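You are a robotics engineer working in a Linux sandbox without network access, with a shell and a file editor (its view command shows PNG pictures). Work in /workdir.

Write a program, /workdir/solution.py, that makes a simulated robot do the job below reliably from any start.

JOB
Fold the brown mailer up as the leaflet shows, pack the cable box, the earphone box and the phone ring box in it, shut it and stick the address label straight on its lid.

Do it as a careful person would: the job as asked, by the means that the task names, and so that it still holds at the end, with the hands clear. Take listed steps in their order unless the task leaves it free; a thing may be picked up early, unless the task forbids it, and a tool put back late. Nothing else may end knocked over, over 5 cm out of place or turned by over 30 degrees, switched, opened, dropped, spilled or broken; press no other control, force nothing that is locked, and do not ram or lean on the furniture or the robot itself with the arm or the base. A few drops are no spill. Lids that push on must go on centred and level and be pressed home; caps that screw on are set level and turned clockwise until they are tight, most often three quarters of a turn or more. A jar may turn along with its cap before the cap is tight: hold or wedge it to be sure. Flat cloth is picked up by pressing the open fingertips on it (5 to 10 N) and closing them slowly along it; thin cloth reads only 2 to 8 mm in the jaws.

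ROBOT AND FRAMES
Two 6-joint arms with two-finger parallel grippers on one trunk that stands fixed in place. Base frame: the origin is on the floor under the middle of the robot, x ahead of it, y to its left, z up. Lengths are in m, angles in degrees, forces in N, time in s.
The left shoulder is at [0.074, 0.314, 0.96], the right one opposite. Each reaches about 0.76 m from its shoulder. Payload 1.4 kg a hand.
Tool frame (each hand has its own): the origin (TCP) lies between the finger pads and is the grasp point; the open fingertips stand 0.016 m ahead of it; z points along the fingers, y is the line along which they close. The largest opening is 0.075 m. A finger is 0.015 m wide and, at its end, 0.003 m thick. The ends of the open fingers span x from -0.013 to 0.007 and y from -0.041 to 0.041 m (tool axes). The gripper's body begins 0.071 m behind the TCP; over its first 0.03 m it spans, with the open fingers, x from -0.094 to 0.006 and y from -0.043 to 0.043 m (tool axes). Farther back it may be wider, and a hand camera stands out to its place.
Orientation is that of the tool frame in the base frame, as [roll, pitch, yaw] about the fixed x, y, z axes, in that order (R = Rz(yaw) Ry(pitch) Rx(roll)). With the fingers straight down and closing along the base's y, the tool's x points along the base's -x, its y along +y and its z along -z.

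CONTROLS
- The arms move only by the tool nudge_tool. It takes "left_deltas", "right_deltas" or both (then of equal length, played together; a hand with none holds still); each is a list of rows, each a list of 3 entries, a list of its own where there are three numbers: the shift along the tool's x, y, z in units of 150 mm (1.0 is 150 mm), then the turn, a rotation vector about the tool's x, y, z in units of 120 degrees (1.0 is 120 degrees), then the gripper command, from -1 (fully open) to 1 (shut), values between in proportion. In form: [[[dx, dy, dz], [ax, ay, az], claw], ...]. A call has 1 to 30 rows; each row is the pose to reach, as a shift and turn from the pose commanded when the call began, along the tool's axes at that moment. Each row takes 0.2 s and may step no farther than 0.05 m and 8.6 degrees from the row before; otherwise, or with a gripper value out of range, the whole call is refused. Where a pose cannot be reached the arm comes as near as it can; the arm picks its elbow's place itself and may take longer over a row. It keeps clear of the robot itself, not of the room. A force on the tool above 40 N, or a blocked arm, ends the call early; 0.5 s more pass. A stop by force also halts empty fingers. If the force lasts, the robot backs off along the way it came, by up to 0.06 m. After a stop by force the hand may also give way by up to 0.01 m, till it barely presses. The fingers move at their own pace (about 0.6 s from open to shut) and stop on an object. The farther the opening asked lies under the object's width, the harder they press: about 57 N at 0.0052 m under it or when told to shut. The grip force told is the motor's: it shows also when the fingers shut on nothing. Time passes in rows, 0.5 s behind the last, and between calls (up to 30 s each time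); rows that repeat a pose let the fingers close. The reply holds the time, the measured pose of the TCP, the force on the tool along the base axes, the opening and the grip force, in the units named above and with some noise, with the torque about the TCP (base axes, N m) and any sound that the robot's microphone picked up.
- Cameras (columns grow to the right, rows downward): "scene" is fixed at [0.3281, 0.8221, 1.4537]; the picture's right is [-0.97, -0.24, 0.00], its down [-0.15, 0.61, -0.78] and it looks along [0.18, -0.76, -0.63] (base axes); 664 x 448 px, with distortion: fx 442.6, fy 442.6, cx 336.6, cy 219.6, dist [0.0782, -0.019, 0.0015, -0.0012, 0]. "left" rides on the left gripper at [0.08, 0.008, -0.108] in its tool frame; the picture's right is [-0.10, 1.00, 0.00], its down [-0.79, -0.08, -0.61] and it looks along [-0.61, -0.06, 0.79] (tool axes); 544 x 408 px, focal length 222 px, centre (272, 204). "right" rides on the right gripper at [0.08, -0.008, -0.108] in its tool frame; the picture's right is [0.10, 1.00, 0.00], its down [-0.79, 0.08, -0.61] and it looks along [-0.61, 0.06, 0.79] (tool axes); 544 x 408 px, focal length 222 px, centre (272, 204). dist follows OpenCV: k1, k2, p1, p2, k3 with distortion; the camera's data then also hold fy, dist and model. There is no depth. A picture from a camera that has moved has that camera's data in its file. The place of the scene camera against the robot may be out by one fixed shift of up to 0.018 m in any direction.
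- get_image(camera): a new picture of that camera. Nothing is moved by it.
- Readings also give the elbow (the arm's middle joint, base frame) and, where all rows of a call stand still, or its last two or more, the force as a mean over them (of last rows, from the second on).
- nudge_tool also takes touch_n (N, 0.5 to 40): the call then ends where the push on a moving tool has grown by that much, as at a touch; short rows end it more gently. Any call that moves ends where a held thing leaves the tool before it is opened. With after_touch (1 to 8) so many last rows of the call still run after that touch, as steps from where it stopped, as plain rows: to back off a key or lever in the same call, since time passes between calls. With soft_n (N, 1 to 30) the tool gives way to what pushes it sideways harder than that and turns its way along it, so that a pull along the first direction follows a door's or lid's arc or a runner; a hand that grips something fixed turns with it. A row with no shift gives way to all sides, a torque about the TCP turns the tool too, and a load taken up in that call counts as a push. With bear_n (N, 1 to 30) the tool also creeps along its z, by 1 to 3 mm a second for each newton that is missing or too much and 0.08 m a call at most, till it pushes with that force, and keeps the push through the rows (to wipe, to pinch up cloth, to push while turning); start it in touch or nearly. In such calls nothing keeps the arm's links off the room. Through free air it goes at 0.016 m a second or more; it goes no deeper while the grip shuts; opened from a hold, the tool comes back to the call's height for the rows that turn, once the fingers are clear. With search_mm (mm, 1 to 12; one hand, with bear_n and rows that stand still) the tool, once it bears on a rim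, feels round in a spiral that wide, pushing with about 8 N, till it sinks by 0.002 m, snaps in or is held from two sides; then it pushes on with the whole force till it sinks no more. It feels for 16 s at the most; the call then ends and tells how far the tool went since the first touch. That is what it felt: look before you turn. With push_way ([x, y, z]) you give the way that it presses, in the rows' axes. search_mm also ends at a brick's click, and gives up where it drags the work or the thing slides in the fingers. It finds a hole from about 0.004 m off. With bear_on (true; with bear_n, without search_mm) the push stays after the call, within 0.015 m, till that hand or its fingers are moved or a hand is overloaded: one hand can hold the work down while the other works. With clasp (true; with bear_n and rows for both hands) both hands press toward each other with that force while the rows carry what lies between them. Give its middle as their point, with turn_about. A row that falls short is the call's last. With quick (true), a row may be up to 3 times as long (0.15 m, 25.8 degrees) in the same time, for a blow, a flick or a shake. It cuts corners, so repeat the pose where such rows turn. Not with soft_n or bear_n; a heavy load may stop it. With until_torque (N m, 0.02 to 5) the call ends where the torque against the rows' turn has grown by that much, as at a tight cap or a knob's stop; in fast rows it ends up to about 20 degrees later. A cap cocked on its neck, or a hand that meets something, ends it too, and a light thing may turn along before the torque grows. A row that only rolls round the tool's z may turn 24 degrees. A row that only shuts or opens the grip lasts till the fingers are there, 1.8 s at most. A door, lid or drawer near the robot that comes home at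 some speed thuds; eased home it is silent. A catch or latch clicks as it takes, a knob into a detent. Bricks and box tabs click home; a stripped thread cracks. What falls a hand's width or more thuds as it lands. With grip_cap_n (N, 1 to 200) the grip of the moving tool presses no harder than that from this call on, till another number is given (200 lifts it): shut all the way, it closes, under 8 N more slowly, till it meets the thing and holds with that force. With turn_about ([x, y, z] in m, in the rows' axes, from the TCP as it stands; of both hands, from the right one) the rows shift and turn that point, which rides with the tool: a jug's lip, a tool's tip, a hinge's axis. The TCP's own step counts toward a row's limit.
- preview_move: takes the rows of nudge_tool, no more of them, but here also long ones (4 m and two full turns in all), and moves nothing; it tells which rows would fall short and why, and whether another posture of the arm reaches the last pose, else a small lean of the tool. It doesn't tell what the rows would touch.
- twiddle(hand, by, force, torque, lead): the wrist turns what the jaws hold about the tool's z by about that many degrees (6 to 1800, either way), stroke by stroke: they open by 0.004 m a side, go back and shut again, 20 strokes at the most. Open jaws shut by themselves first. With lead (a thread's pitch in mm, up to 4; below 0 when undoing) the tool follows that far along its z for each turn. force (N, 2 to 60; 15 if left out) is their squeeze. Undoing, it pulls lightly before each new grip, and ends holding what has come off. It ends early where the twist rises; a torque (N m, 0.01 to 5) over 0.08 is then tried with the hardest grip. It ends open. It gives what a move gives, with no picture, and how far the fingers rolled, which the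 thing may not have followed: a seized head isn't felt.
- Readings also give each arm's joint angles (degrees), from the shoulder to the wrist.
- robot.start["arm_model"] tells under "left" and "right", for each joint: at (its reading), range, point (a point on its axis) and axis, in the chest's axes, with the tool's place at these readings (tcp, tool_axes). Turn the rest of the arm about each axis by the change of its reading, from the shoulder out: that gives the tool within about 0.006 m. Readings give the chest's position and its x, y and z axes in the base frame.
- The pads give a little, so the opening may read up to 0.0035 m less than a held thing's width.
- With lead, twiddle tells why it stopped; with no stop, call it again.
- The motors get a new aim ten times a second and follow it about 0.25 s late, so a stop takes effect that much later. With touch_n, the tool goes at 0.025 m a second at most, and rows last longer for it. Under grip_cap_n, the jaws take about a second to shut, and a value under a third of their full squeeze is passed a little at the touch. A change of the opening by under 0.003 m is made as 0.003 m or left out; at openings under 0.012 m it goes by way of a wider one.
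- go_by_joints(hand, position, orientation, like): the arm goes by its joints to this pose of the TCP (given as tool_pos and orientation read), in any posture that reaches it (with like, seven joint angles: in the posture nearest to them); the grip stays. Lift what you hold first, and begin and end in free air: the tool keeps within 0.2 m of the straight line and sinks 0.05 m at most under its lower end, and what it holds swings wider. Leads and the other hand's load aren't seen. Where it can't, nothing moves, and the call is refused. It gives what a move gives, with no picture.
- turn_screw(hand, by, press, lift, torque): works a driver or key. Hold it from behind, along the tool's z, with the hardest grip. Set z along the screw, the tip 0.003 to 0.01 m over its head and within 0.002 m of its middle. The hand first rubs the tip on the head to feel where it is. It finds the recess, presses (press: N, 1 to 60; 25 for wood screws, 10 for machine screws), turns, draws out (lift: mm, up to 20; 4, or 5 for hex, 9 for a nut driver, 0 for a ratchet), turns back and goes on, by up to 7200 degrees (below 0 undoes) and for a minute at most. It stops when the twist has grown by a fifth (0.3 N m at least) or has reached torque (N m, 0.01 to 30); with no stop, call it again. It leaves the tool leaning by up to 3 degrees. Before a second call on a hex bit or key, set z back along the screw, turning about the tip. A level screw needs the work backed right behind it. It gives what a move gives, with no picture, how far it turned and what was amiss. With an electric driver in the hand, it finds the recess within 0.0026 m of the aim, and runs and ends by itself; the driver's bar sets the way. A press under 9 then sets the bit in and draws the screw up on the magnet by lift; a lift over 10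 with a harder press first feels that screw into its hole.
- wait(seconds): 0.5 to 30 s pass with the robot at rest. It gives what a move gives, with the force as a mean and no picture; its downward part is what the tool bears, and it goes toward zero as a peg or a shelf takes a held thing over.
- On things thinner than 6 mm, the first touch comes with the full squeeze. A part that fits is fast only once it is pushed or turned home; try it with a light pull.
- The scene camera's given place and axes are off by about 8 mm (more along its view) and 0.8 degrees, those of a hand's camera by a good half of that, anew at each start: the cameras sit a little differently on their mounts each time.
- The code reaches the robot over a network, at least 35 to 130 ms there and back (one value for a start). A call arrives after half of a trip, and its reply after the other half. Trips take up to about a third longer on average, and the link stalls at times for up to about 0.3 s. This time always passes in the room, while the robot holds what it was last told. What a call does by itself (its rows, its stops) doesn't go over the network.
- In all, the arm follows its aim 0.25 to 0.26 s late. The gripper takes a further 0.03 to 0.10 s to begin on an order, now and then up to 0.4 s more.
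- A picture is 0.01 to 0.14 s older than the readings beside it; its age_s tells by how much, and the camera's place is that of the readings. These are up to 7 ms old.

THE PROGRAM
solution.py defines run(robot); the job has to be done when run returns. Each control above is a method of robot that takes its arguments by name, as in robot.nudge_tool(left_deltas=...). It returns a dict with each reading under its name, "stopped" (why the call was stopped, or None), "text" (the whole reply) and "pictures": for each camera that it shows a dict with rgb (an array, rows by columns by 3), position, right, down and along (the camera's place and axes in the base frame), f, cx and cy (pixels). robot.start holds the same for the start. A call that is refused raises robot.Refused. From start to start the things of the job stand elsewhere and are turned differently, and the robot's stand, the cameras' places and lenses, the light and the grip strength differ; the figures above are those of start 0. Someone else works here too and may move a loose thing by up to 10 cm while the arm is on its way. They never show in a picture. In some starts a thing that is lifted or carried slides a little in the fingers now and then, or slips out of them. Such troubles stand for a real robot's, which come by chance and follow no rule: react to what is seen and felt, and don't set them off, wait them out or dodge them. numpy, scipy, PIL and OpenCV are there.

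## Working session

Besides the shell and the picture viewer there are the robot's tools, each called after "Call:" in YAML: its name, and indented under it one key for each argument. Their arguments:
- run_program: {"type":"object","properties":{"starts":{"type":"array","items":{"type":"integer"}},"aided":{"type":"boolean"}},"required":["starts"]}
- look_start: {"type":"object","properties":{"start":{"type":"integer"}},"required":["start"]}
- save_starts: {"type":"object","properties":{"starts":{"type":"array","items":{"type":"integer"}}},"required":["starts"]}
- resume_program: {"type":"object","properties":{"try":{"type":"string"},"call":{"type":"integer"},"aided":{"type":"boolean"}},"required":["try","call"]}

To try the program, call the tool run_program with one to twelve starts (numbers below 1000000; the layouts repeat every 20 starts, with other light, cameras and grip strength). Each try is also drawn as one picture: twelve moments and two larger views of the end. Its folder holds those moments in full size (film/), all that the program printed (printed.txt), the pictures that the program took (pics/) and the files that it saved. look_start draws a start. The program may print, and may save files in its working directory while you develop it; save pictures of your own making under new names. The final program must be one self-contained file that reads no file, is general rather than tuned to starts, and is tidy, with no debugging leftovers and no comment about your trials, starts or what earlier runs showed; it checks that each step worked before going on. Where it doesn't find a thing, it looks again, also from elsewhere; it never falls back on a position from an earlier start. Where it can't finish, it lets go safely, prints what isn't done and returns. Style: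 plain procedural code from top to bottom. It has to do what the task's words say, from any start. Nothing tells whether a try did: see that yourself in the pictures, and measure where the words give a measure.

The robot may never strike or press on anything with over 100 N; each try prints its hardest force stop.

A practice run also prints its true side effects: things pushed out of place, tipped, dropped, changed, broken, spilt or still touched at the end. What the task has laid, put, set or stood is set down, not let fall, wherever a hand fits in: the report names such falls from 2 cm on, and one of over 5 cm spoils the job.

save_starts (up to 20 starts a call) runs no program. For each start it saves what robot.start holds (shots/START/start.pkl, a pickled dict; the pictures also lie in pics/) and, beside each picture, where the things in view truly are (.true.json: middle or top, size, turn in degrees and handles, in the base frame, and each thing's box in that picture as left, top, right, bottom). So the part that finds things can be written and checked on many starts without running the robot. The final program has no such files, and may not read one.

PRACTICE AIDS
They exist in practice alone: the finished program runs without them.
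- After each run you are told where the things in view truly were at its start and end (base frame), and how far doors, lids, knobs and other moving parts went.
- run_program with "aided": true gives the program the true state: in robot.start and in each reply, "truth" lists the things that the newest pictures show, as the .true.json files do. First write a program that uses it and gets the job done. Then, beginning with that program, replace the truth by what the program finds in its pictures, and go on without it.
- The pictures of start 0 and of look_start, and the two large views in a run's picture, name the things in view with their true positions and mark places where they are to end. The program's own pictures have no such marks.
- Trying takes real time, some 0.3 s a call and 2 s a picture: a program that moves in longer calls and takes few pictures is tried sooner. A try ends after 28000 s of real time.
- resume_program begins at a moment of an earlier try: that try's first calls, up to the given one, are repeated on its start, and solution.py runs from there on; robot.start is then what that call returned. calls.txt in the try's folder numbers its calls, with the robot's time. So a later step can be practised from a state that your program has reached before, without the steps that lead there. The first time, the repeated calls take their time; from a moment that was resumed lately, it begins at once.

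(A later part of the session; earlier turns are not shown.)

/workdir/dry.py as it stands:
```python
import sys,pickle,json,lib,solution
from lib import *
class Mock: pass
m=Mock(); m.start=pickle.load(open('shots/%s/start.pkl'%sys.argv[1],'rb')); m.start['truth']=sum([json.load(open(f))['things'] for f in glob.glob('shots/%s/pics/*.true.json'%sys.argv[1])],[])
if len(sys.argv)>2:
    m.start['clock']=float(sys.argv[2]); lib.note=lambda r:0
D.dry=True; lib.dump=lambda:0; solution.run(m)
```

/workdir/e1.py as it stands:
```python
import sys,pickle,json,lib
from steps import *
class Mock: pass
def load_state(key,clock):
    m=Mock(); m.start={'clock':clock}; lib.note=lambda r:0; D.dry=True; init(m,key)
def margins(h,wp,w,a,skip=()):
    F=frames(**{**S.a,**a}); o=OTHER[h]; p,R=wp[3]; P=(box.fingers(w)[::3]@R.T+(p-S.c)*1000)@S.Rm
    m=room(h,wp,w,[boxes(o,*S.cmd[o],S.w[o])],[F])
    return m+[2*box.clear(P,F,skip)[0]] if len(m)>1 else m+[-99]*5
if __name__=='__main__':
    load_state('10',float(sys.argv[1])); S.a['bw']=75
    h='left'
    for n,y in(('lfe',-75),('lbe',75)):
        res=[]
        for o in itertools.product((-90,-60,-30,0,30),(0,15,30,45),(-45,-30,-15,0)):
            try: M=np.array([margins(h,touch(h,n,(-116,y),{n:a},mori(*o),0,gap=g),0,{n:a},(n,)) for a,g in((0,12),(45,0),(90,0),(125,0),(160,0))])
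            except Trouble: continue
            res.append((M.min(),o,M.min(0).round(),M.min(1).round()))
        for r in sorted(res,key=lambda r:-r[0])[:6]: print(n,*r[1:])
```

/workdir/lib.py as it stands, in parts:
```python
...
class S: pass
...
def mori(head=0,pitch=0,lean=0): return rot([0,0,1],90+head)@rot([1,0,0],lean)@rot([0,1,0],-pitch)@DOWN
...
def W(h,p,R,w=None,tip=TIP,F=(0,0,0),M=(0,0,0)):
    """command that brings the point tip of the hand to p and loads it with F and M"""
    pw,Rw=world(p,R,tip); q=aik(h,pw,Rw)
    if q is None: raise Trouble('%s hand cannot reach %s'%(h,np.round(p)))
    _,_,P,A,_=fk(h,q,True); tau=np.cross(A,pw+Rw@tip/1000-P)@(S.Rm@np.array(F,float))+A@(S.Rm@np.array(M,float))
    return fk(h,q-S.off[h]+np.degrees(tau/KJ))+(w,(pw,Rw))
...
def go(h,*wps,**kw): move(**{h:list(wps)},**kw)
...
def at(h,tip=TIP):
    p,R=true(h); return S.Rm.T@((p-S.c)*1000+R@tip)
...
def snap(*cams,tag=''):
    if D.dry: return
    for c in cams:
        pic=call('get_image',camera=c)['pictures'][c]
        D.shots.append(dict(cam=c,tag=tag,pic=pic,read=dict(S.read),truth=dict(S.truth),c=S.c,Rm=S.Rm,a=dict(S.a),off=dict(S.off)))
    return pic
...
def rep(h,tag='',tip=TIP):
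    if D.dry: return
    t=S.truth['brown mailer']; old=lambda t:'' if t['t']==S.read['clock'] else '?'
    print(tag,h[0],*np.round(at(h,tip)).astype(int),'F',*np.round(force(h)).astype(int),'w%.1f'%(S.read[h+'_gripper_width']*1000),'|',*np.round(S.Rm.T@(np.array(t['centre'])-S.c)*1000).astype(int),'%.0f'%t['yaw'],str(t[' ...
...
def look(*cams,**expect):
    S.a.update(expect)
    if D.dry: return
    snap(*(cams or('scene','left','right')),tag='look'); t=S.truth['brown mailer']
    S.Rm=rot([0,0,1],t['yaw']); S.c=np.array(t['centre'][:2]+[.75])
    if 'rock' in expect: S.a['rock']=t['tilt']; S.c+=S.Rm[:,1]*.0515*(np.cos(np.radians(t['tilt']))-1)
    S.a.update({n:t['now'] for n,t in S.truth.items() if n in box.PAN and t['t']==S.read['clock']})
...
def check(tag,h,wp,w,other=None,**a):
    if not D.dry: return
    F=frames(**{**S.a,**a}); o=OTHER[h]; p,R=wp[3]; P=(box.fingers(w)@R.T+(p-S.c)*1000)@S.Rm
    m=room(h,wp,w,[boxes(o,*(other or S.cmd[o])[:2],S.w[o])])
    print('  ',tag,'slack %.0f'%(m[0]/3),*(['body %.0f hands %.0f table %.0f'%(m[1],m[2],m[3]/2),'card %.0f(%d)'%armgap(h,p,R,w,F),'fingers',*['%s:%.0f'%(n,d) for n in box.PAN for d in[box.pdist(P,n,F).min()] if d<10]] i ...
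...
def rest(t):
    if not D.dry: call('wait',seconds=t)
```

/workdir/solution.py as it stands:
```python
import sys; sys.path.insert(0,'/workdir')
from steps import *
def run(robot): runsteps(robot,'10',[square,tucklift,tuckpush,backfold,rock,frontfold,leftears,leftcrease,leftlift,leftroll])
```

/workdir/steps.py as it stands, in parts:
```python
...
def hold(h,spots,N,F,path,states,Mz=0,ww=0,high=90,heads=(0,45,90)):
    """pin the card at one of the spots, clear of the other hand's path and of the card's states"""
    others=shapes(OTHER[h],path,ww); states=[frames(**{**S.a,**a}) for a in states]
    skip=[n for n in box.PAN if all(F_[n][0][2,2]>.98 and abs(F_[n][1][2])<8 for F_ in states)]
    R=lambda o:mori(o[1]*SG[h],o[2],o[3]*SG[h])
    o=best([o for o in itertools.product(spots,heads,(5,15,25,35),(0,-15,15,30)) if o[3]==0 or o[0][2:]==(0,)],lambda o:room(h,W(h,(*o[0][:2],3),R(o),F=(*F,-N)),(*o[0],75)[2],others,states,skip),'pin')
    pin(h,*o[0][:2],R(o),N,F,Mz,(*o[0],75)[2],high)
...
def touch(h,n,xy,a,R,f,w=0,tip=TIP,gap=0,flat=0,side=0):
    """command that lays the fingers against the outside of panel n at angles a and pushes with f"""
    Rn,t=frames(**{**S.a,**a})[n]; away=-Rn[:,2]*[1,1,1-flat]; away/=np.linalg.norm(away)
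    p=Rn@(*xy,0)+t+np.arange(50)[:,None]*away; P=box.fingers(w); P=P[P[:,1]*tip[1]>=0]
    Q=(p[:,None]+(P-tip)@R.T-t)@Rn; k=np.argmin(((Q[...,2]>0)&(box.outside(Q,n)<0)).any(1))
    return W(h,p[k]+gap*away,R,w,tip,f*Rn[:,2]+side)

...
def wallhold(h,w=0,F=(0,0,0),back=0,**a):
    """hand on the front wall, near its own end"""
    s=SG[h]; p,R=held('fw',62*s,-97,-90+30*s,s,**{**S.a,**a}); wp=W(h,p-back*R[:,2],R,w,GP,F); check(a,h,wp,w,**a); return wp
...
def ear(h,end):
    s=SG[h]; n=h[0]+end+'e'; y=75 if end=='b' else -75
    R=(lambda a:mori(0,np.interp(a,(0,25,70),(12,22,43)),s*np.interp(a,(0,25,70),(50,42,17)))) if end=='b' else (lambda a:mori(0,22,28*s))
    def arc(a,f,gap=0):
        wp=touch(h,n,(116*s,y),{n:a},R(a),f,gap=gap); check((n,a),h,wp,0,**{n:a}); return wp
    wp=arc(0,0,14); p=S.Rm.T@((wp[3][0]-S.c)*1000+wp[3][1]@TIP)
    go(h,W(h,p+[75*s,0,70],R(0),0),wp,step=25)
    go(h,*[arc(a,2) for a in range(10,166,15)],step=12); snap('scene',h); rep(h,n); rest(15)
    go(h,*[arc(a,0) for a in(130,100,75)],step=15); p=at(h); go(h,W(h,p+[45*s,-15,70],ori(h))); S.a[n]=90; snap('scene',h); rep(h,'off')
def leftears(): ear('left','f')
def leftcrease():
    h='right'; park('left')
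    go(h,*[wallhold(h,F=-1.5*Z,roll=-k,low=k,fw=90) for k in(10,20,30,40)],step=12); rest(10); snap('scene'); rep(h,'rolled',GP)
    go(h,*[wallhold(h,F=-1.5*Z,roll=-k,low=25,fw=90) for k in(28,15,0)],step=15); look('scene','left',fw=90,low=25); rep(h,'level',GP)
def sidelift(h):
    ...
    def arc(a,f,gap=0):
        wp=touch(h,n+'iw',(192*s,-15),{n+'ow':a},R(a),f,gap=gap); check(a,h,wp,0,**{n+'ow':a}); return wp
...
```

Call:
resume_program:
  try: "044_start10"
  call: 86
  aided: true

```text
start 10: the program ran to its end; ended at 253 s after 66 calls; force stops 0; side effects: ob box front is still touched; picture: runs/049_start10/film.png
truly, at the start (base frame, m): brown mailer middle [0.42, -0.037, 0.751], turned -96.0 degrees; cable box middle [0.519, 0.364, 0.762], turned 41.0 degrees; brown mailer inside top [0.424, -0.037, 0.753], turned -96.0 degrees; earphone box middle [0.568, 0.303, 0.762], turned 33.0 degrees; phone ring box middle [0.616, 0.242, 0.762], turned 44.0 degrees; address label middle [0.511, -0.415, 0.825], turned -90.0 degrees; brown mailer right front ear middle [0.33, -0.135, 0.751], turned to -0.0 degrees (shut 90.0, open 0.0); brown mailer front wall middle [0.34, -0.028, 0.751], turned to 0.0 degrees (shut 90.0, open 0.0); brown mailer right outer wall middle [0.407, -0.153, 0.751], turned to -0.0 degrees (shut 90.0, open 0.0); brown mailer right wall top middle [0.404, -0.185, 0.751], turned to -0.0 degrees (shut 90.0, open 0.0); brown mailer right inner wall middle [0.4, -0.217, 0.751], turned to -0.0 degrees (shut 90.0, open 0.0); brown mailer left front ear middle [0.353, 0.079, 0.751], turned to -0.0 degrees (shut 90.0, open 0.0); brown mailer right back ear middle [0.487, -0.152, 0.751], turned to 0.0 degrees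 (shut 90.0, open 0.0); brown mailer back wall middle [0.5, -0.045, 0.751], turned to -0.0 degrees (shut 90.0, open 0.0); brown mailer left outer wall middle [0.433, 0.08, 0.751], turned to -0.0 degrees (shut 90.0, open 0.0); brown mailer left wall top middle [0.436, 0.112, 0.751], turned to -0.0 degrees (shut 90.0, open 0.0)
truly, at the end (base frame, m): brown mailer middle [0.434, -0.038, 0.756], turned -89.0 degrees; cable box middle [0.519, 0.364, 0.762], turned 41.0 degrees; brown mailer inside top [0.438, -0.038, 0.758], turned -89.0 degrees; earphone box middle [0.568, 0.303, 0.762], turned 33.0 degrees; phone ring box middle [0.616, 0.242, 0.762], turned 44.0 degrees; address label middle [0.511, -0.415, 0.825], turned -90.0 degrees; brown mailer left front ear middle [0.4, 0.054, 0.789], turned to 67.2 degrees (shut 90.0, open 0.0); brown mailer left outer wall middle [0.431, 0.08, 0.76], turned to -1.9 degrees (shut 90.0, open 0.0); brown mailer right front ear middle [0.384, -0.147, 0.78], turned to 0.0 degrees (shut 90.0, open 0.0); brown mailer front wall middle [0.381, -0.04, 0.785], turned to 86.8 degrees (shut 90.0, open 0.0); brown mailer left wall top middle [0.43, 0.112, 0.762], turned to 22.4 degrees (shut 90.0, open 0.0); brown mailer left back ear middle [0.492, 0.07, 0.786], turned to 0.9 degrees (shut 90.0, open 0.0); brown mailer right outer wall middle [0.437, -0.155, 0.752], turned to 2.5 degrees (shut 90.0, open 0.0); brown mailer left inner wall middle [0.43, 0.141, 0.774], turned to -0.8 degrees (shut 90.0, open 0.0); brown mailer back wall middle [0.496, -0.037, 0.783], turned to 69.5 degrees (shut 90.0, open 0.0); brown mailer right back ear middle [0.498, -0.145, 0.776], turned to 0.8 degrees (shut 90.0, open 0.0)
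truly, parts that move: brown mailer right front ear turns from 90 (shut) to 0 (open) degrees: -0 at the start, -0 to -0 on the way, 0 at the end; brown mailer front wall turns from 90 (shut) to 0 (open) degrees: 0 at the start, 0 to 93.1 on the way, 86.8 at the end; brown mailer right outer wall turns from 90 (shut) to 0 (open) degrees: -0 at the start, -0 to 2.7 on the way, 2.5 at the end; brown mailer right wall top turns from 90 (shut) to 0 (open) degrees: -0 at the start, -0 to 2.7 on the way, 1.3 at the end; brown mailer right inner wall turns from 90 (shut) to 0 (open) degrees: -0 at the start, -0.1 to 0.4 on the way, 0.4 at the end; brown mailer left front ear turns from 90 (shut) to 0 (open) degrees: -0 at the start, -1.3 to 116.2 on the way, 67.2 at the end; brown mailer right back ear turns from 90 (shut) to 0 (open) degrees: 0 at the start, 0 to 1 on the way, 0.8 at the end; brown mailer back wall turns from 90 (shut) to 0 (open) degrees: -0 at the start, -0 to 69.5 on the way, 69.5 at the end
resumed /workdir/st/10_172.40.pkl 172.4
== before leftears call 87
lfe l -74 -25 23 F -4 -1 2 w0.0 | 5 3 2 -90 1 | bw=69 fw=93 lfe=116
off l -143 -38 89 F 0 0 -2 w0.0 | 5 3 2 -90 0 | bw=69 fw=93 lfe=104
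== before leftcrease call 97
rolled r -7 -47 144 F 3 0 4 w2.5 | -36 9 73 -90 30 | bw=69 fw=88 lfe=67
level r 66 -55 53 F -1 -1 5 w2.5 | 0 0 13 -89 5 | bw=69 fw=89 lfe=67 row=3 rwt=3
== before leftlift call 105
in l -190 -7 25 F -2 -1 1 w0.0 | 11 4 8 -90 4 | bw=69 fw=88 lfe=67 liw=3 low=2 lwt=9 row=3
up l -93 -13 109 F -1 -1 0 w0.0 | 10 3 8 -89 4 | bw=69? fw=88 lfe=67 lwt=22 row=3
== before leftroll call 110
95 l -55 -15 53 F -1 -1 0 w65.8 | 10 3 8 -89 4 | bw=69? fw=88 lfe=67 lwt=22
(55, 55, 38) l -63 -19 39 F 0 0 0 w37.8 | 10 3 8 -89 4 | bw=69? fw=88 lfe=67 lwt=22
(64, 50, 27) l -70 -20 35 F 0 2 0 w26.6 | 10 3 8 -89 4 | bw=69? fw=88 lfe=65 lwt=22
(68, 40, 23) l -72 -20 27 F 0 0 0 w22.7 | 10 3 8 -89 4 | bw=69? fw=88 lfe=64 lwt=22
(68, 25, 23) l -69 -14 18 F 1 1 1 w22.7 | 10 3 7 -89 3 | bw=69? fw=88 lfe=69 lwt=22
(73, 22, 17) l -71 -13 17 F 1 1 1 w16.8 | 10 3 7 -89 3 | bw=69 fw=88 lfe=74 low=-2 lwt=22
(77, 22, 13) l -74 -12 17 F 1 0 0 w12.9 | 10 3 7 -89 3 | bw=69 fw=88 lfe=78 low=-2 lwt=22
(80, 22, 10) l -74 -12 17 F 1 1 -1 w9.8 | 9 3 7 -89 3 | bw=70 fw=88 lfe=83 low=-2 lwt=22
(83, 22, 0) l -78 -12 16 F 2 1 0 w3.4 | 7 3 6 -89 3 | bw=70 fw=87 lfe=90 low=-2 lwt=22
opened l -80 -8 19 F -1 -1 0 w40.3 | 7 3 6 -89 3 | bw=70 fw=87 lfe=67 low=-2 lwt=22
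== before end call 149
```

```bash
cd /workdir && python3 - <<'E'
s=open('steps.py').read()
s=s.replace("def leftears(): ear('left','f')","def leftears(): go('right',wallhold('right',F=-2*Z,fw=82)); look('scene',fw=82); ear('left','f')")
s=s.replace("go(h,*[arc(a,2) for a in range(10,166,15)],step=12)","go(h,*[arc(a,np.interp(a,(90,160),(2,4))) for a in range(10,166,15)],step=12)")
s=s.replace("low=k,fw=90)","low=k,fw=82)").replace("low=25,fw=90) for k in(28,15,0)],step=15)","low=25,fw=90-k/3) for k in(28,15,0)],step=15)")
open('steps.py','w').write(s)
E
```

```text
(no output)
```

Call:
resume_program:
  try: "044_start10"
  call: 86
  aided: true

```text
start 10: the program ran to its end; ended at 254 s after 68 calls; force stops 0; side effects: ob box front is still touched; picture: runs/050_start10/film.png
truly, at the start (base frame, m): brown mailer middle [0.42, -0.037, 0.751], turned -96.0 degrees; cable box middle [0.519, 0.364, 0.762], turned 41.0 degrees; brown mailer inside top [0.424, -0.037, 0.753], turned -96.0 degrees; earphone box middle [0.568, 0.303, 0.762], turned 33.0 degrees; phone ring box middle [0.616, 0.242, 0.762], turned 44.0 degrees; address label middle [0.511, -0.415, 0.825], turned -90.0 degrees; brown mailer right front ear middle [0.33, -0.135, 0.751], turned to -0.0 degrees (shut 90.0, open 0.0); brown mailer front wall middle [0.34, -0.028, 0.751], turned to 0.0 degrees (shut 90.0, open 0.0); brown mailer right outer wall middle [0.407, -0.153, 0.751], turned to -0.0 degrees (shut 90.0, open 0.0); brown mailer right wall top middle [0.404, -0.185, 0.751], turned to -0.0 degrees (shut 90.0, open 0.0); brown mailer right inner wall middle [0.4, -0.217, 0.751], turned to -0.0 degrees (shut 90.0, open 0.0); brown mailer left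 front ear middle [0.353, 0.079, 0.751], turned to -0.0 degrees (shut 90.0, open 0.0); brown mailer right back ear middle [0.487, -0.152, 0.751], turned to 0.0 degrees (shut 90.0, open 0.0); brown mailer back wall middle [0.5, -0.045, 0.751], turned to -0.0 degrees (shut 90.0, open 0.0); brown mailer left outer wall middle [0.433, 0.08, 0.751], turned to -0.0 degrees (shut 90.0, open 0.0); brown mailer left wall top middle [0.436, 0.112, 0.751], turned to -0.0 degrees (shut 90.0, open 0.0)
truly, at the end (base frame, m): brown mailer middle [0.433, -0.037, 0.756], turned -89.0 degrees; cable box middle [0.519, 0.364, 0.762], turned 41.0 degrees; brown mailer inside top [0.437, -0.037, 0.757], turned -89.0 degrees; earphone box middle [0.568, 0.303, 0.762], turned 33.0 degrees; phone ring box middle [0.616, 0.242, 0.762], turned 44.0 degrees; address label middle [0.511, -0.415, 0.825], turned -90.0 degrees; brown mailer left front ear middle [0.401, 0.045, 0.789], turned to 91.0 degrees (shut 90.0, open 0.0); brown mailer left outer wall middle [0.43, 0.08, 0.759], turned to -1.9 degrees (shut 90.0, open 0.0); brown mailer right front ear middle [0.384, -0.147, 0.78], turned to 0.0 degrees (shut 90.0, open 0.0); brown mailer front wall middle [0.381, -0.04, 0.786], turned to 86.3 degrees (shut 90.0, open 0.0); brown mailer left wall top middle [0.43, 0.112, 0.762], turned to 37.0 degrees (shut 90.0, open 0.0); brown mailer left back ear middle [0.492, 0.071, 0.785], turned to 0.9 degrees (shut 90.0, open 0.0); brown mailer right outer wall middle [0.437, -0.155, 0.753], turned to 2.2 degrees (shut 90.0, open 0.0); brown mailer left inner wall middle [0.429, 0.137, 0.78], turned to -0.6 degrees (shut 90.0, open 0.0); brown mailer back wall middle [0.496, -0.037, 0.782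], turned to 69.6 degrees (shut 90.0, open 0.0); brown mailer right back ear middle [0.498, -0.144, 0.777], turned to 0.9 degrees (shut 90.0, open 0.0)
truly, parts that move: brown mailer right front ear turns from 90 (shut) to 0 (open) degrees: -0 at the start, -0 to -0 on the way, 0 at the end; brown mailer front wall turns from 90 (shut) to 0 (open) degrees: 0 at the start, 0 to 92.3 on the way, 86.3 at the end; brown mailer right outer wall turns from 90 (shut) to 0 (open) degrees: -0 at the start, -0 to 2.8 on the way, 2.2 at the end; brown mailer right wall top turns from 90 (shut) to 0 (open) degrees: -0 at the start, -0 to 2.8 on the way, 1.3 at the end; brown mailer right inner wall turns from 90 (shut) to 0 (open) degrees: -0 at the start, -0.1 to 0.8 on the way, 0.8 at the end; brown mailer left front ear turns from 90 (shut) to 0 (open) degrees: -0 at the start, -1.3 to 167.7 on the way, 91 at the end; brown mailer right back ear turns from 90 (shut) to 0 (open) degrees: 0 at the start, 0 to 1 on the way, 0.9 at the end; brown mailer back wall turns from 90 (shut) to 0 (open) degrees: -0 at the start, -0 to 69.6 on the way, 69.6 at the end
resumed /workdir/st/10_172.40.pkl 172.4
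== before leftears call 87
lfe l -64 -34 29 F -4 2 2 w0.0 | 2 8 2 -89 0 | bw=69 fw=81 lfe=168
off l -142 -43 97 F 0 1 -2 w0.0 | 2 7 2 -89 0 | bw=69 fw=81 lfe=101
== before leftcrease call 99
rolled r -8 -51 144 F 3 -1 3 w2.5 | -37 11 73 -90 30 | bw=69 fw=80 lfe=100
level r 67 -55 52 F -1 -1 7 w2.5 | 0 0 13 -89 6 | bw=70 fw=88 lfe=100 row=3 rwt=3
== before leftlift call 107
in l -192 -17 6 F 0 0 0 w0.0 | 0 0 13 -89 6 | bw=70 fw=88 lfe=100 lwt=7 row=3 rwt=3?
up l -92 -14 108 F 0 1 0 w0.0 | 0 0 13 -89 6 | bw=70? fw=88 lfe=100 lwt=37 row=3 rwt=3
== before leftroll call 112
95 l -54 -15 54 F 0 -1 0 w65.8 | 0 0 13 -89 6 | bw=70? fw=88 lfe=100 lwt=37
(55, 55, 38) l -62 -19 41 F -1 1 0 w37.8 | 0 0 13 -89 6 | bw=70 fw=88 lfe=100 lwt=37
(64, 50, 27) l -71 -22 34 F -1 -1 0 w26.9 | 0 0 13 -89 6 | bw=70? fw=88 lfe=97 lwt=37
(68, 40, 23) l -72 -19 26 F -1 0 1 w23.0 | 0 0 13 -89 6 | bw=70 fw=88 lfe=94 lwt=37
(68, 25, 23) l -68 -16 19 F 0 0 1 w23.0 | 4 2 9 -89 4 | bw=70 fw=88 lfe=94 low=-3 lwt=37
(73, 22, 17) l -71 -14 18 F 1 0 0 w16.8 | 5 2 9 -89 4 | bw=70 fw=88 lfe=94 low=-3 lwt=37
(77, 22, 13) l -73 -13 18 F 1 0 1 w12.9 | 6 2 8 -89 4 | bw=70 fw=87 lfe=94 low=-2 lwt=37
(80, 22, 10) l -75 -12 17 F 1 0 1 w9.5 | 6 2 8 -89 3 | bw=70 fw=87 lfe=91 low=-2 lwt=37
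(83, 22, 0) l -80 -14 15 F 3 1 0 w2.5 | 5 2 6 -88 2 | bw=70 fw=86 lfe=91 low=-2 lwt=37
opened l -79 -8 19 F 0 0 0 w40.3 | 4 1 6 -89 2 | bw=70 fw=86 lfe=91 low=-2 lwt=37
== before end call 151
```

```bash
cd /workdir && python3 - <<'E'
s=open('steps.py').read()
s=s.replace("ear('left','f')\n","ear('left','f'); ear('left','b'); nudge('left')\n")
s=s.replace("def leftears():","""def nudge(h):
    s=SG[h]; R=mori(0,10,50*s)
    def arc(a,gap=0):
        wp=touch(h,h[0]+'wing',(103*s,178),dict(bw=a),R,.5*(gap==0),gap=gap); check(a,h,wp,0,bw=a); return wp
    p=on(h[0]+'wing',103*s,178,bw=52); go(h,W(h,(-170,0,130),R),W(h,p+[65*s,0,10],R),arc(52),*[arc(a) for a in(65,80,95,108)],step=20); snap('scene'); rep(h,'nudged'); rest(5)
    go(h,arc(90),arc(72),step=12); go(h,W(h,at(h)+[70*s,0,20],R)); snap('scene'); rep(h,'off')
def leftears():""")
open('steps.py','w').write(s)
E
python3 dry.py 10 172.4 | grep -A12 "lbe', 75"
```

```text
   ('lbe', 75) slack 50 body 122 hands 72 table 33 card 26(2) fingers lbe:1
   52 slack 43 body 290 hands 146 table 79 card 31(2) fingers lwing:-1
   65 slack 43 body 271 hands 137 table 101 card 35(2) fingers lwing:0
   80 slack 44 body 242 hands 112 table 116 card 38(2) fingers lwing:1
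   95 slack 44 body 209 hands 85 table 121 card 40(2) fingers lwing:1
   108 slack 45 body 178 hands 85 table 117 card 41(2) fingers lwing:1
   90 slack 44 body 220 hands 92 table 120 card 39(2) fingers lwing:1
   72 slack 43 body 258 hands 126 table 109 card 36(2) fingers lwing:0
== leftcrease
   {'roll': -10, 'low': 10, 'fw': 82} slack 58 body 142 hands 257 table 109 card 25(2) fingers fw:-1 rfe:4
   {'roll': -20, 'low': 20, 'fw': 82} slack 48 body 144 hands 203 table 137 card 25(2) fingers fw:-1 rfe:4
   {'roll': -30, 'low': 30, 'fw': 82} slack 34 body 140 hands 151 table 159 card 25(2) fingers fw:-1 rfe:4
   {'roll': -40, 'low': 40, 'fw': 82} slack 19 body 140 hands 113 table 161 card 25(2) fingers fw:-1 rfe:4
```

Call:
resume_program:
  try: "044_start10"
  call: 86
  aided: true

```text
start 10: the program ran to its end; ended at 300 s after 85 calls; force stops 0; side effects: ob box front is still touched; ob box left inner is still touched; picture: runs/051_start10/film.png
truly, at the start (base frame, m): brown mailer middle [0.42, -0.037, 0.751], turned -96.0 degrees; cable box middle [0.519, 0.364, 0.762], turned 41.0 degrees; brown mailer inside top [0.424, -0.037, 0.753], turned -96.0 degrees; earphone box middle [0.568, 0.303, 0.762], turned 33.0 degrees; phone ring box middle [0.616, 0.242, 0.762], turned 44.0 degrees; address label middle [0.511, -0.415, 0.825], turned -90.0 degrees; brown mailer right front ear middle [0.33, -0.135, 0.751], turned to -0.0 degrees (shut 90.0, open 0.0); brown mailer front wall middle [0.34, -0.028, 0.751], turned to 0.0 degrees (shut 90.0, open 0.0); brown mailer right outer wall middle [0.407, -0.153, 0.751], turned to -0.0 degrees (shut 90.0, open 0.0); brown mailer right wall top middle [0.404, -0.185, 0.751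], turned to -0.0 degrees (shut 90.0, open 0.0); brown mailer right inner wall middle [0.4, -0.217, 0.751], turned to -0.0 degrees (shut 90.0, open 0.0); brown mailer left front ear middle [0.353, 0.079, 0.751], turned to -0.0 degrees (shut 90.0, open 0.0); brown mailer right back ear middle [0.487, -0.152, 0.751], turned to 0.0 degrees (shut 90.0, open 0.0); brown mailer back wall middle [0.5, -0.045, 0.751], turned to -0.0 degrees (shut 90.0, open 0.0); brown mailer left outer wall middle [0.433, 0.08, 0.751], turned to -0.0 degrees (shut 90.0, open 0.0); brown mailer left wall top middle [0.436, 0.112, 0.751], turned to -0.0 degrees (shut 90.0, open 0.0)
truly, at the end (base frame, m): brown mailer middle [0.432, -0.041, 0.752], turned -88.0 degrees; cable box middle [0.519, 0.364, 0.762], turned 41.0 degrees; brown mailer inside top [0.436, -0.041, 0.753], turned -88.0 degrees; earphone box middle [0.568, 0.303, 0.762], turned 33.0 degrees; phone ring box middle [0.616, 0.242, 0.762], turned 44.0 degrees; address label middle [0.511, -0.415, 0.825], turned -90.0 degrees; brown mailer left inner wall middle [0.43, 0.031, 0.789], turned to 101.0 degrees (shut 90.0, open 0.0); brown mailer left outer wall middle [0.429, 0.048, 0.781], turned to 88.6 degrees (shut 90.0, open 0.0); brown mailer left front ear middle [0.399, 0.043, 0.78], turned to 89.9 degrees (shut 90.0, open 0.0); brown mailer left wall top middle [0.429, 0.046, 0.812], turned to 53.4 degrees (shut 90.0, open 0.0); brown mailer left back ear middle [0.464, 0.045, 0.783], turned to 89.1 degrees (shut 90.0, open 0.0); brown mailer right front ear middle [0.382, -0.15, 0.78], turned to 0.0 degrees (shut 90.0, open 0.0); brown mailer front wall middle [0.379, -0.042, 0.781], turned to 87.4 degrees (shut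 90.0, open 0.0); brown mailer right outer wall middle [0.435, -0.159, 0.753], turned to 0.8 degrees (shut 90.0, open 0.0); brown mailer left lid wing middle [0.499, 0.059, 0.858], turned to 1.5 degrees (shut 90.0, open 0.0); brown mailer back wall middle [0.489, -0.04, 0.781], turned to 79.3 degrees (shut 90.0, open 0.0)
truly, parts that move: brown mailer right front ear turns from 90 (shut) to 0 (open) degrees: -0 at the start, -0 to -0 on the way, 0 at the end; brown mailer front wall turns from 90 (shut) to 0 (open) degrees: 0 at the start, 0 to 92.3 on the way, 87.4 at the end; brown mailer right outer wall turns from 90 (shut) to 0 (open) degrees: -0 at the start, -0 to 1 on the way, 0.8 at the end; brown mailer right wall top turns from 90 (shut) to 0 (open) degrees: -0 at the start, -0 to -0 on the way, -0 at the end; brown mailer right inner wall turns from 90 (shut) to 0 (open) degrees: -0 at the start, -0.1 to -0 on the way, -0.1 at the end; brown mailer left front ear turns from 90 (shut) to 0 (open) degrees: -0 at the start, -1.3 to 167.9 on the way, 89.9 at the end; brown mailer right back ear turns from 90 (shut) to 0 (open) degrees: 0 at the start, 0 to 1 on the way, 0.9 at the end; brown mailer back wall turns from 90 (shut) to 0 (open) degrees: -0 at the start, -0 to 92.7 on the way, 79.3 at the end
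resumed /workdir/st/10_172.40.pkl 172.4
== before leftears call 87
lfe l -64 -35 29 F -3 3 2 w0.0 | 1 6 2 -89 0 | bw=69 fw=81 lfe=168
off l -143 -42 97 F 0 0 -1 w0.0 | 1 5 2 -89 0 | bw=69 fw=81 lfe=101
lbe l -50 61 41 F -1 -2 0 w0.0 | 1 5 2 -89 0 | bw=56 fw=82 lbe=153 lfe=101
off l -145 22 100 F -1 -1 0 w0.0 | 1 5 1 -89 0 | bw=60 fw=82 lbe=91 lfe=101
nudged l -103 31 129 F -1 5 1 w0.0 | 1 4 7 -89 6 | bw=93 fw=88 lbe=91 lfe=101? lid=8 lwing=10
off l -170 103 134 F 1 0 0 w0.0 | 1 4 1 -89 0 | bw=78 fw=82 lbe=91? lfe=101
== before leftcrease call 114
rolled r -7 -57 133 F 0 0 1 w2.5 | -25 3 58 -90 38 | bw=78 fw=81 lbe=91? lfe=100
level r 62 -55 51 F -2 1 1 w2.5 | 0 0 4 -88 2 | bw=77 fw=87 lbe=91 lfe=100
== before leftlift call 122
in l -183 -13 27 F -1 1 -2 w0.0 | 1 0 4 -88 1 | bw=77 fw=87 lbe=91 lfe=100 low=22 lwt=2
up l -96 -15 108 F -1 1 -1 w0.0 | 1 0 4 -88 1 | bw=75 fw=87 lbe=91 lfe=100 liw=6 low=81 lwt=7
== before leftroll call 127
95 l -43 -7 66 F 1 0 2 w65.8 | 4 1 2 -88 1 | bw=75 fw=87 lbe=91 lfe=100 liw=24 low=88 lwt=67
(55, 55, 38) l -52 -8 61 F 0 -1 4 w38.1 | 4 1 2 -88 1 | bw=75 fw=87 lbe=99 lfe=100 liw=25 low=87 lwt=75
(64, 50, 27) l -58 -8 57 F -1 -2 6 w27.4 | 4 1 2 -88 0 | bw=76 fw=87 lbe=101 lfe=100 liw=40 low=91 lwt=71
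(68, 40, 23) l -62 -6 48 F 1 1 3 w24.4 | 5 2 2 -88 0 | bw=78 fw=88 lbe=95 lfe=100 liw=70 low=90 lwt=68
(68, 25, 23) l -62 -5 32 F 0 0 4 w21.6 | 5 2 2 -89 0 | bw=78 fw=88 lbe=93 lfe=96 liw=95 low=90 lwt=64
(73, 22, 17) l -68 -4 31 F -2 -1 7 w16.5 | 5 2 2 -89 0 | bw=78 fw=88 lbe=92 lfe=93 liw=104 low=90 lwt=62
    stopped in row 2 (left hand): the held thing left the tool; 
(77, 22, 13) l -71 -4 27 F 0 0 3 w13.4 | 5 3 2 -88 0 | bw=78 fw=87 lbe=90 lfe=90 liw=117 low=90 lwt=56
    stopped in row 2 (left hand): the held thing left the tool; 
(80, 22, 10) l -74 -3 26 F 1 1 3 w9.5 | 5 4 2 -88 0 | bw=79 fw=87 lbe=90 lfe=90 liw=120 low=90 lwt=58
(83, 22, 0) l -79 -3 26 F 0 1 3 w8.1 | 5 4 2 -88 0 | bw=79 fw=87 lbe=90 lfe=90 liw=121 low=90 lwt=58
opened l -78 -2 28 F -1 0 1 w40.3 | 5 4 2 -88 0 | bw=79 fw=87 lbe=89 lfe=90 liw=101 low=89 lwt=53
== before end call 168
```

```bash
cd /workdir && cat >> steps.py <<'E'
def frontpush():
    h='right'; S.watch=(); R=mori(90,20,-20)
    def arc(a,f,gap=0):
        wp=touch(h,'fw',(30,-98),dict(fw=a),R,f,gap=gap); check(a,h,wp,0,fw=a); return wp
    hold('left',[(-165,0),(-175,0)],22,(0,-2),[arc(90,3),arc(140,3)],[dict(fw=137),dict(fw=60)],-.3,heads=(90,))
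    go(h,wallhold(h,fw=70),wallhold(h,40,fw=70),wallhold(h,40,back=60,fw=70),step=15); look('scene','right',fw=55); rep(h,'free'); a0=S.a['fw']
    go(h,W(h,(30,-115,85),R,0),arc(a0,0,14),step=15); rep(h,'in')
    go(h,*[arc(a,3) for a in np.linspace(a0+10,135,7)],step=10); snap('scene'); rep(h,135)
    for a,f in((145,6),(150,12),(155,22)): go(h,arc(a,f),step=10); snap('scene'); rep(h,f)
    rest(25); go(h,*[arc(a,0) for a in(115,90,60)],step=15); go(h,W(h,at(h)+70*Z,R)); look(fw=80); rep(h,'off')
E
sed -i 's/frontfold,leftears.*\]/frontfold,frontpush]/' solution.py; python3 dry.py 10 172.4
```

```text
resumed /workdir/st/10_172.40.pkl 172.4
== frontpush
   90 slack 48 body 136 hands 214 table 81 card 41(2) fingers fw:0
   140 slack 55 body 157 hands 237 table 68 card 46(2) fingers fw:1
  best pin ((-175, 0), 90, 35, 0) [142. 142. 127.  62.  50.]
   {'fw': 70} slack 36 body 112 hands 175 table 62 card 25(2) fingers fw:-2 rfe:4
   {'fw': 70} slack 36 body 112 hands 175 table 62 card 25(2) fingers
   {'fw': 70} slack 33 body 112 hands 217 table 110 card 82(2) fingers
   55 slack 39 body 75 hands 133 table 59 card 34(2) fingers
   65.0 slack 44 body 116 hands 133 table 73 card 38(2) fingers fw:1
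   76.66666666666667 slack 46 body 127 hands 133 table 78 card 40(2) fingers fw:1
   88.33333333333333 slack 48 body 135 hands 133 table 81 card 41(2) fingers fw:0
   100.0 slack 50 body 142 hands 132 table 81 card 41(2) fingers fw:0
   111.66666666666666 slack 51 body 147 hands 131 table 79 card 42(2) fingers fw:0
   123.33333333333333 slack 53 body 151 hands 130 table 76 card 43(2) fingers fw:0
   135.0 slack 54 body 156 hands 127 table 71 card 45(2) fingers fw:1
   145 slack 55 body 162 hands 129 table 65 card 45(2) fingers fw:0
   150 slack 55 body 163 hands 132 table 61 card 41(2) fingers fw:0
   155 slack 54 body 155 hands 146 table 58 card 37(2) fingers fw:1
   115 slack 52 body 139 hands 133 table 79 card 42(2) fingers fw:0
   90 slack 48 body 121 hands 137 table 81 card 41(2) fingers fw:0
   60 slack 42 body 94 hands 136 table 70 card 38(2) fingers fw:1
== end
```

Call:
resume_program:
  try: "044_start10"
  call: 86
  aided: true

```text
start 10: the program ran to its end; ended at 225 s after 26 calls; force stops 0; side effects: ob box left inner is still touched; picture: runs/052_start10/film.png
truly, at the start (base frame, m): brown mailer middle [0.42, -0.037, 0.751], turned -96.0 degrees; cable box middle [0.519, 0.364, 0.762], turned 41.0 degrees; brown mailer inside top [0.424, -0.037, 0.753], turned -96.0 degrees; earphone box middle [0.568, 0.303, 0.762], turned 33.0 degrees; phone ring box middle [0.616, 0.242, 0.762], turned 44.0 degrees; address label middle [0.511, -0.415, 0.825], turned -90.0 degrees; brown mailer right front ear middle [0.33, -0.135, 0.751], turned to -0.0 degrees (shut 90.0, open 0.0); brown mailer front wall middle [0.34, -0.028, 0.751], turned to 0.0 degrees (shut 90.0, open 0.0); brown mailer right outer wall middle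 [0.407, -0.153, 0.751], turned to -0.0 degrees (shut 90.0, open 0.0); brown mailer right wall top middle [0.404, -0.185, 0.751], turned to -0.0 degrees (shut 90.0, open 0.0); brown mailer right inner wall middle [0.4, -0.217, 0.751], turned to -0.0 degrees (shut 90.0, open 0.0); brown mailer left front ear middle [0.353, 0.079, 0.751], turned to -0.0 degrees (shut 90.0, open 0.0); brown mailer right back ear middle [0.487, -0.152, 0.751], turned to 0.0 degrees (shut 90.0, open 0.0); brown mailer back wall middle [0.5, -0.045, 0.751], turned to -0.0 degrees (shut 90.0, open 0.0); brown mailer left outer wall middle [0.433, 0.08, 0.751], turned to -0.0 degrees (shut 90.0, open 0.0); brown mailer left wall top middle [0.436, 0.112, 0.751], turned to -0.0 degrees (shut 90.0, open 0.0)
truly, at the end (base frame, m): brown mailer middle [0.433, -0.036, 0.752], turned -87.0 degrees; cable box middle [0.519, 0.364, 0.762], turned 41.0 degrees; brown mailer inside top [0.437, -0.036, 0.753], turned -87.0 degrees; earphone box middle [0.568, 0.303, 0.762], turned 33.0 degrees; phone ring box middle [0.616, 0.242, 0.762], turned 44.0 degrees; address label middle [0.511, -0.415, 0.825], turned -90.0 degrees; brown mailer left inner wall middle [0.422, 0.145, 0.751], turned to 0.3 degrees (shut 90.0, open 0.0); brown mailer left wall top middle [0.424, 0.113, 0.751], turned to -0.3 degrees (shut 90.0, open 0.0); brown mailer left outer wall middle [0.426, 0.081, 0.752], turned to -0.0 degrees (shut 90.0, open 0.0); brown mailer left front ear middle [0.369, 0.067, 0.779], turned to -15.6 degrees (shut 90.0, open 0.0); brown mailer left back ear middle [0.487, 0.075, 0.777], turned to 0.9 degrees (shut 90.0, open 0.0); brown mailer front wall middle [0.381, -0.039, 0.78], turned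 to 89.3 degrees (shut 90.0, open 0.0); brown mailer right front ear middle [0.381, -0.146, 0.779], turned to -15.6 degrees (shut 90.0, open 0.0); brown mailer left lid wing middle [0.517, 0.067, 0.853], turned to -0.0 degrees (shut 90.0, open 0.0); brown mailer right outer wall middle [0.44, -0.153, 0.752], turned to 0.0 degrees (shut 90.0, open 0.0); brown mailer back wall middle [0.495, -0.032, 0.779], turned to 69.0 degrees (shut 90.0, open 0.0)
truly, parts that move: brown mailer right front ear turns from 90 (shut) to 0 (open) degrees: -0 at the start, -32.2 to -0 on the way, -15.6 at the end; brown mailer front wall turns from 90 (shut) to 0 (open) degrees: 0 at the start, 0 to 149.5 on the way, 89.3 at the end; brown mailer right outer wall turns from 90 (shut) to 0 (open) degrees: -0 at the start, -0 to 0.8 on the way, 0 at the end; brown mailer right wall top turns from 90 (shut) to 0 (open) degrees: -0 at the start, -0 to -0 on the way, -0 at the end; brown mailer right inner wall turns from 90 (shut) to 0 (open) degrees: -0 at the start, -0.1 to -0 on the way, -0.1 at the end; brown mailer left front ear turns from 90 (shut) to 0 (open) degrees: -0 at the start, -32.2 to -0 on the way, -15.6 at the end; brown mailer right back ear turns from 90 (shut) to 0 (open) degrees: 0 at the start, 0 to 1 on the way, 0.9 at the end; brown mailer back wall turns from 90 (shut) to 0 (open) degrees: -0 at the start, -0 to 69 on the way, 69 at the end
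resumed /workdir/st/10_172.40.pkl 172.4
== before frontpush call 87
  best pin ((-175, 0), 90, 35, 0) [142. 142. 127.  62.  50.]
pin [ 2.  4. 16.] [-2. -2.  1.] l -180 -8 0 F 1 5 19 w74.2 | 0 0 3 -89 0 | bw=69 fw=93 low=-2
free r 84 -80 83 F -1 1 -1 w39.5 | 0 0 2 -89 0 | bw=69 fw=54
in r 31 -96 27 F 0 0 0 w0.0 | 0 0 2 -89 0 | bw=69 fw=54
135 r 30 -32 37 F 0 -4 3 w0.0 | -2 8 2 -87 0 | bw=69 fw=111
6 r 30 -21 29 F -1 -3 4 w0.0 | -2 8 2 -87 0 | bw=69 fw=133
12 r 31 -19 26 F -1 -5 9 w0.0 | -2 8 2 -87 0 | bw=69 fw=138 lfe=-4 rfe=-3
22 r 31 -17 23 F -1 -8 17 w0.0 | -2 8 2 -87 0 | bw=69 fw=143 lfe=-11 rfe=-11
off r 31 -93 102 F 0 -1 -1 w0.0 | 0 0 2 -87 0 | bw=69 fw=89 lfe=-16 rfe=-16
== before end call 109
```

```bash
cd /workdir && cat > e2.py <<'E'
from e1 import *
load_state('10',129.3); h='right'
res=[]
for o in itertools.product((0,30,60,90,120),(-15,0,15,30,45),(-15,0,15,30,50)):
    M=[]
    try:
        for c in((.335,-.04),(.27,.05),(.3,-.13)):
            S.c=np.array([*c,.75])
            for n,v,a in(('tuck',228,128),('lid',160,132),('bw',98,135),('bw',98,155)):
                m=margins(h,touch(h,n,(30,v),dict(bw=a),mori(*o),0),0,dict(bw=a),('tuck','lid','bw'))
                M.append(m[:2]+m[3:])
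    except Trouble: continue
    M=np.array(M); res.append((M.min(),o,M.min(0).round()))
for r in sorted(res,key=lambda r:-r[0])[:10]: print(*r[1:])
E
python3 e2.py; grep -n "wait" runs/041_start10/calls.txt | head -8; cat runs/041_start10/printed.txt | head -5
```

```text
resumed /workdir/st/10_129.30.pkl 129.3
(30, 0, 30) [ 80.  46. 101.  58.  44.]
(0, -15, 15) [69. 42. 90. 64. 43.]
(60, 15, 30) [74. 68. 94. 54. 42.]
(60, 0, 15) [ 56.  60. 140.  43.  42.]
(90, 30, 30) [46. 66. 79. 55. 41.]
(120, 30, 15) [ 41.  69. 113.  56.  40.]
(0, -15, 30) [82. 42. 54. 40. 44.]
(120, 15, 15) [ 39.  58. 130.  42.  38.]
(0, -15, 0) [ 36.  52. 125.  72.  43.]
(30, 0, 15) [ 85.  36. 142.  52.  43.]
1:1 1.1 s wait
14:14 16.8 s wait
15:15 17.9 s wait
24:24 44.9 s wait
30:30 49.9 s wait
31:31 51.0 s wait
38:38 77.6 s wait
44:44 83.3 s wait
resumed /workdir/st/10_49.90.pkl 49.9
== before tuckpush call 31
  best pin ((-65, 0, 55), 90, 35, 0) [159.  87. 116.  62.  20.]
pin [-0.  0. 13.] [-3. -4.  2.] l -75 -7 0 F 0 1 22 w54.6 | 0 0 1 -92 0 | bw=9 lid=-2
in r 55 228 3 F 1 -4 1 w0.0 | 0 0 1 -91 0 | bw=8 lid=-2
```

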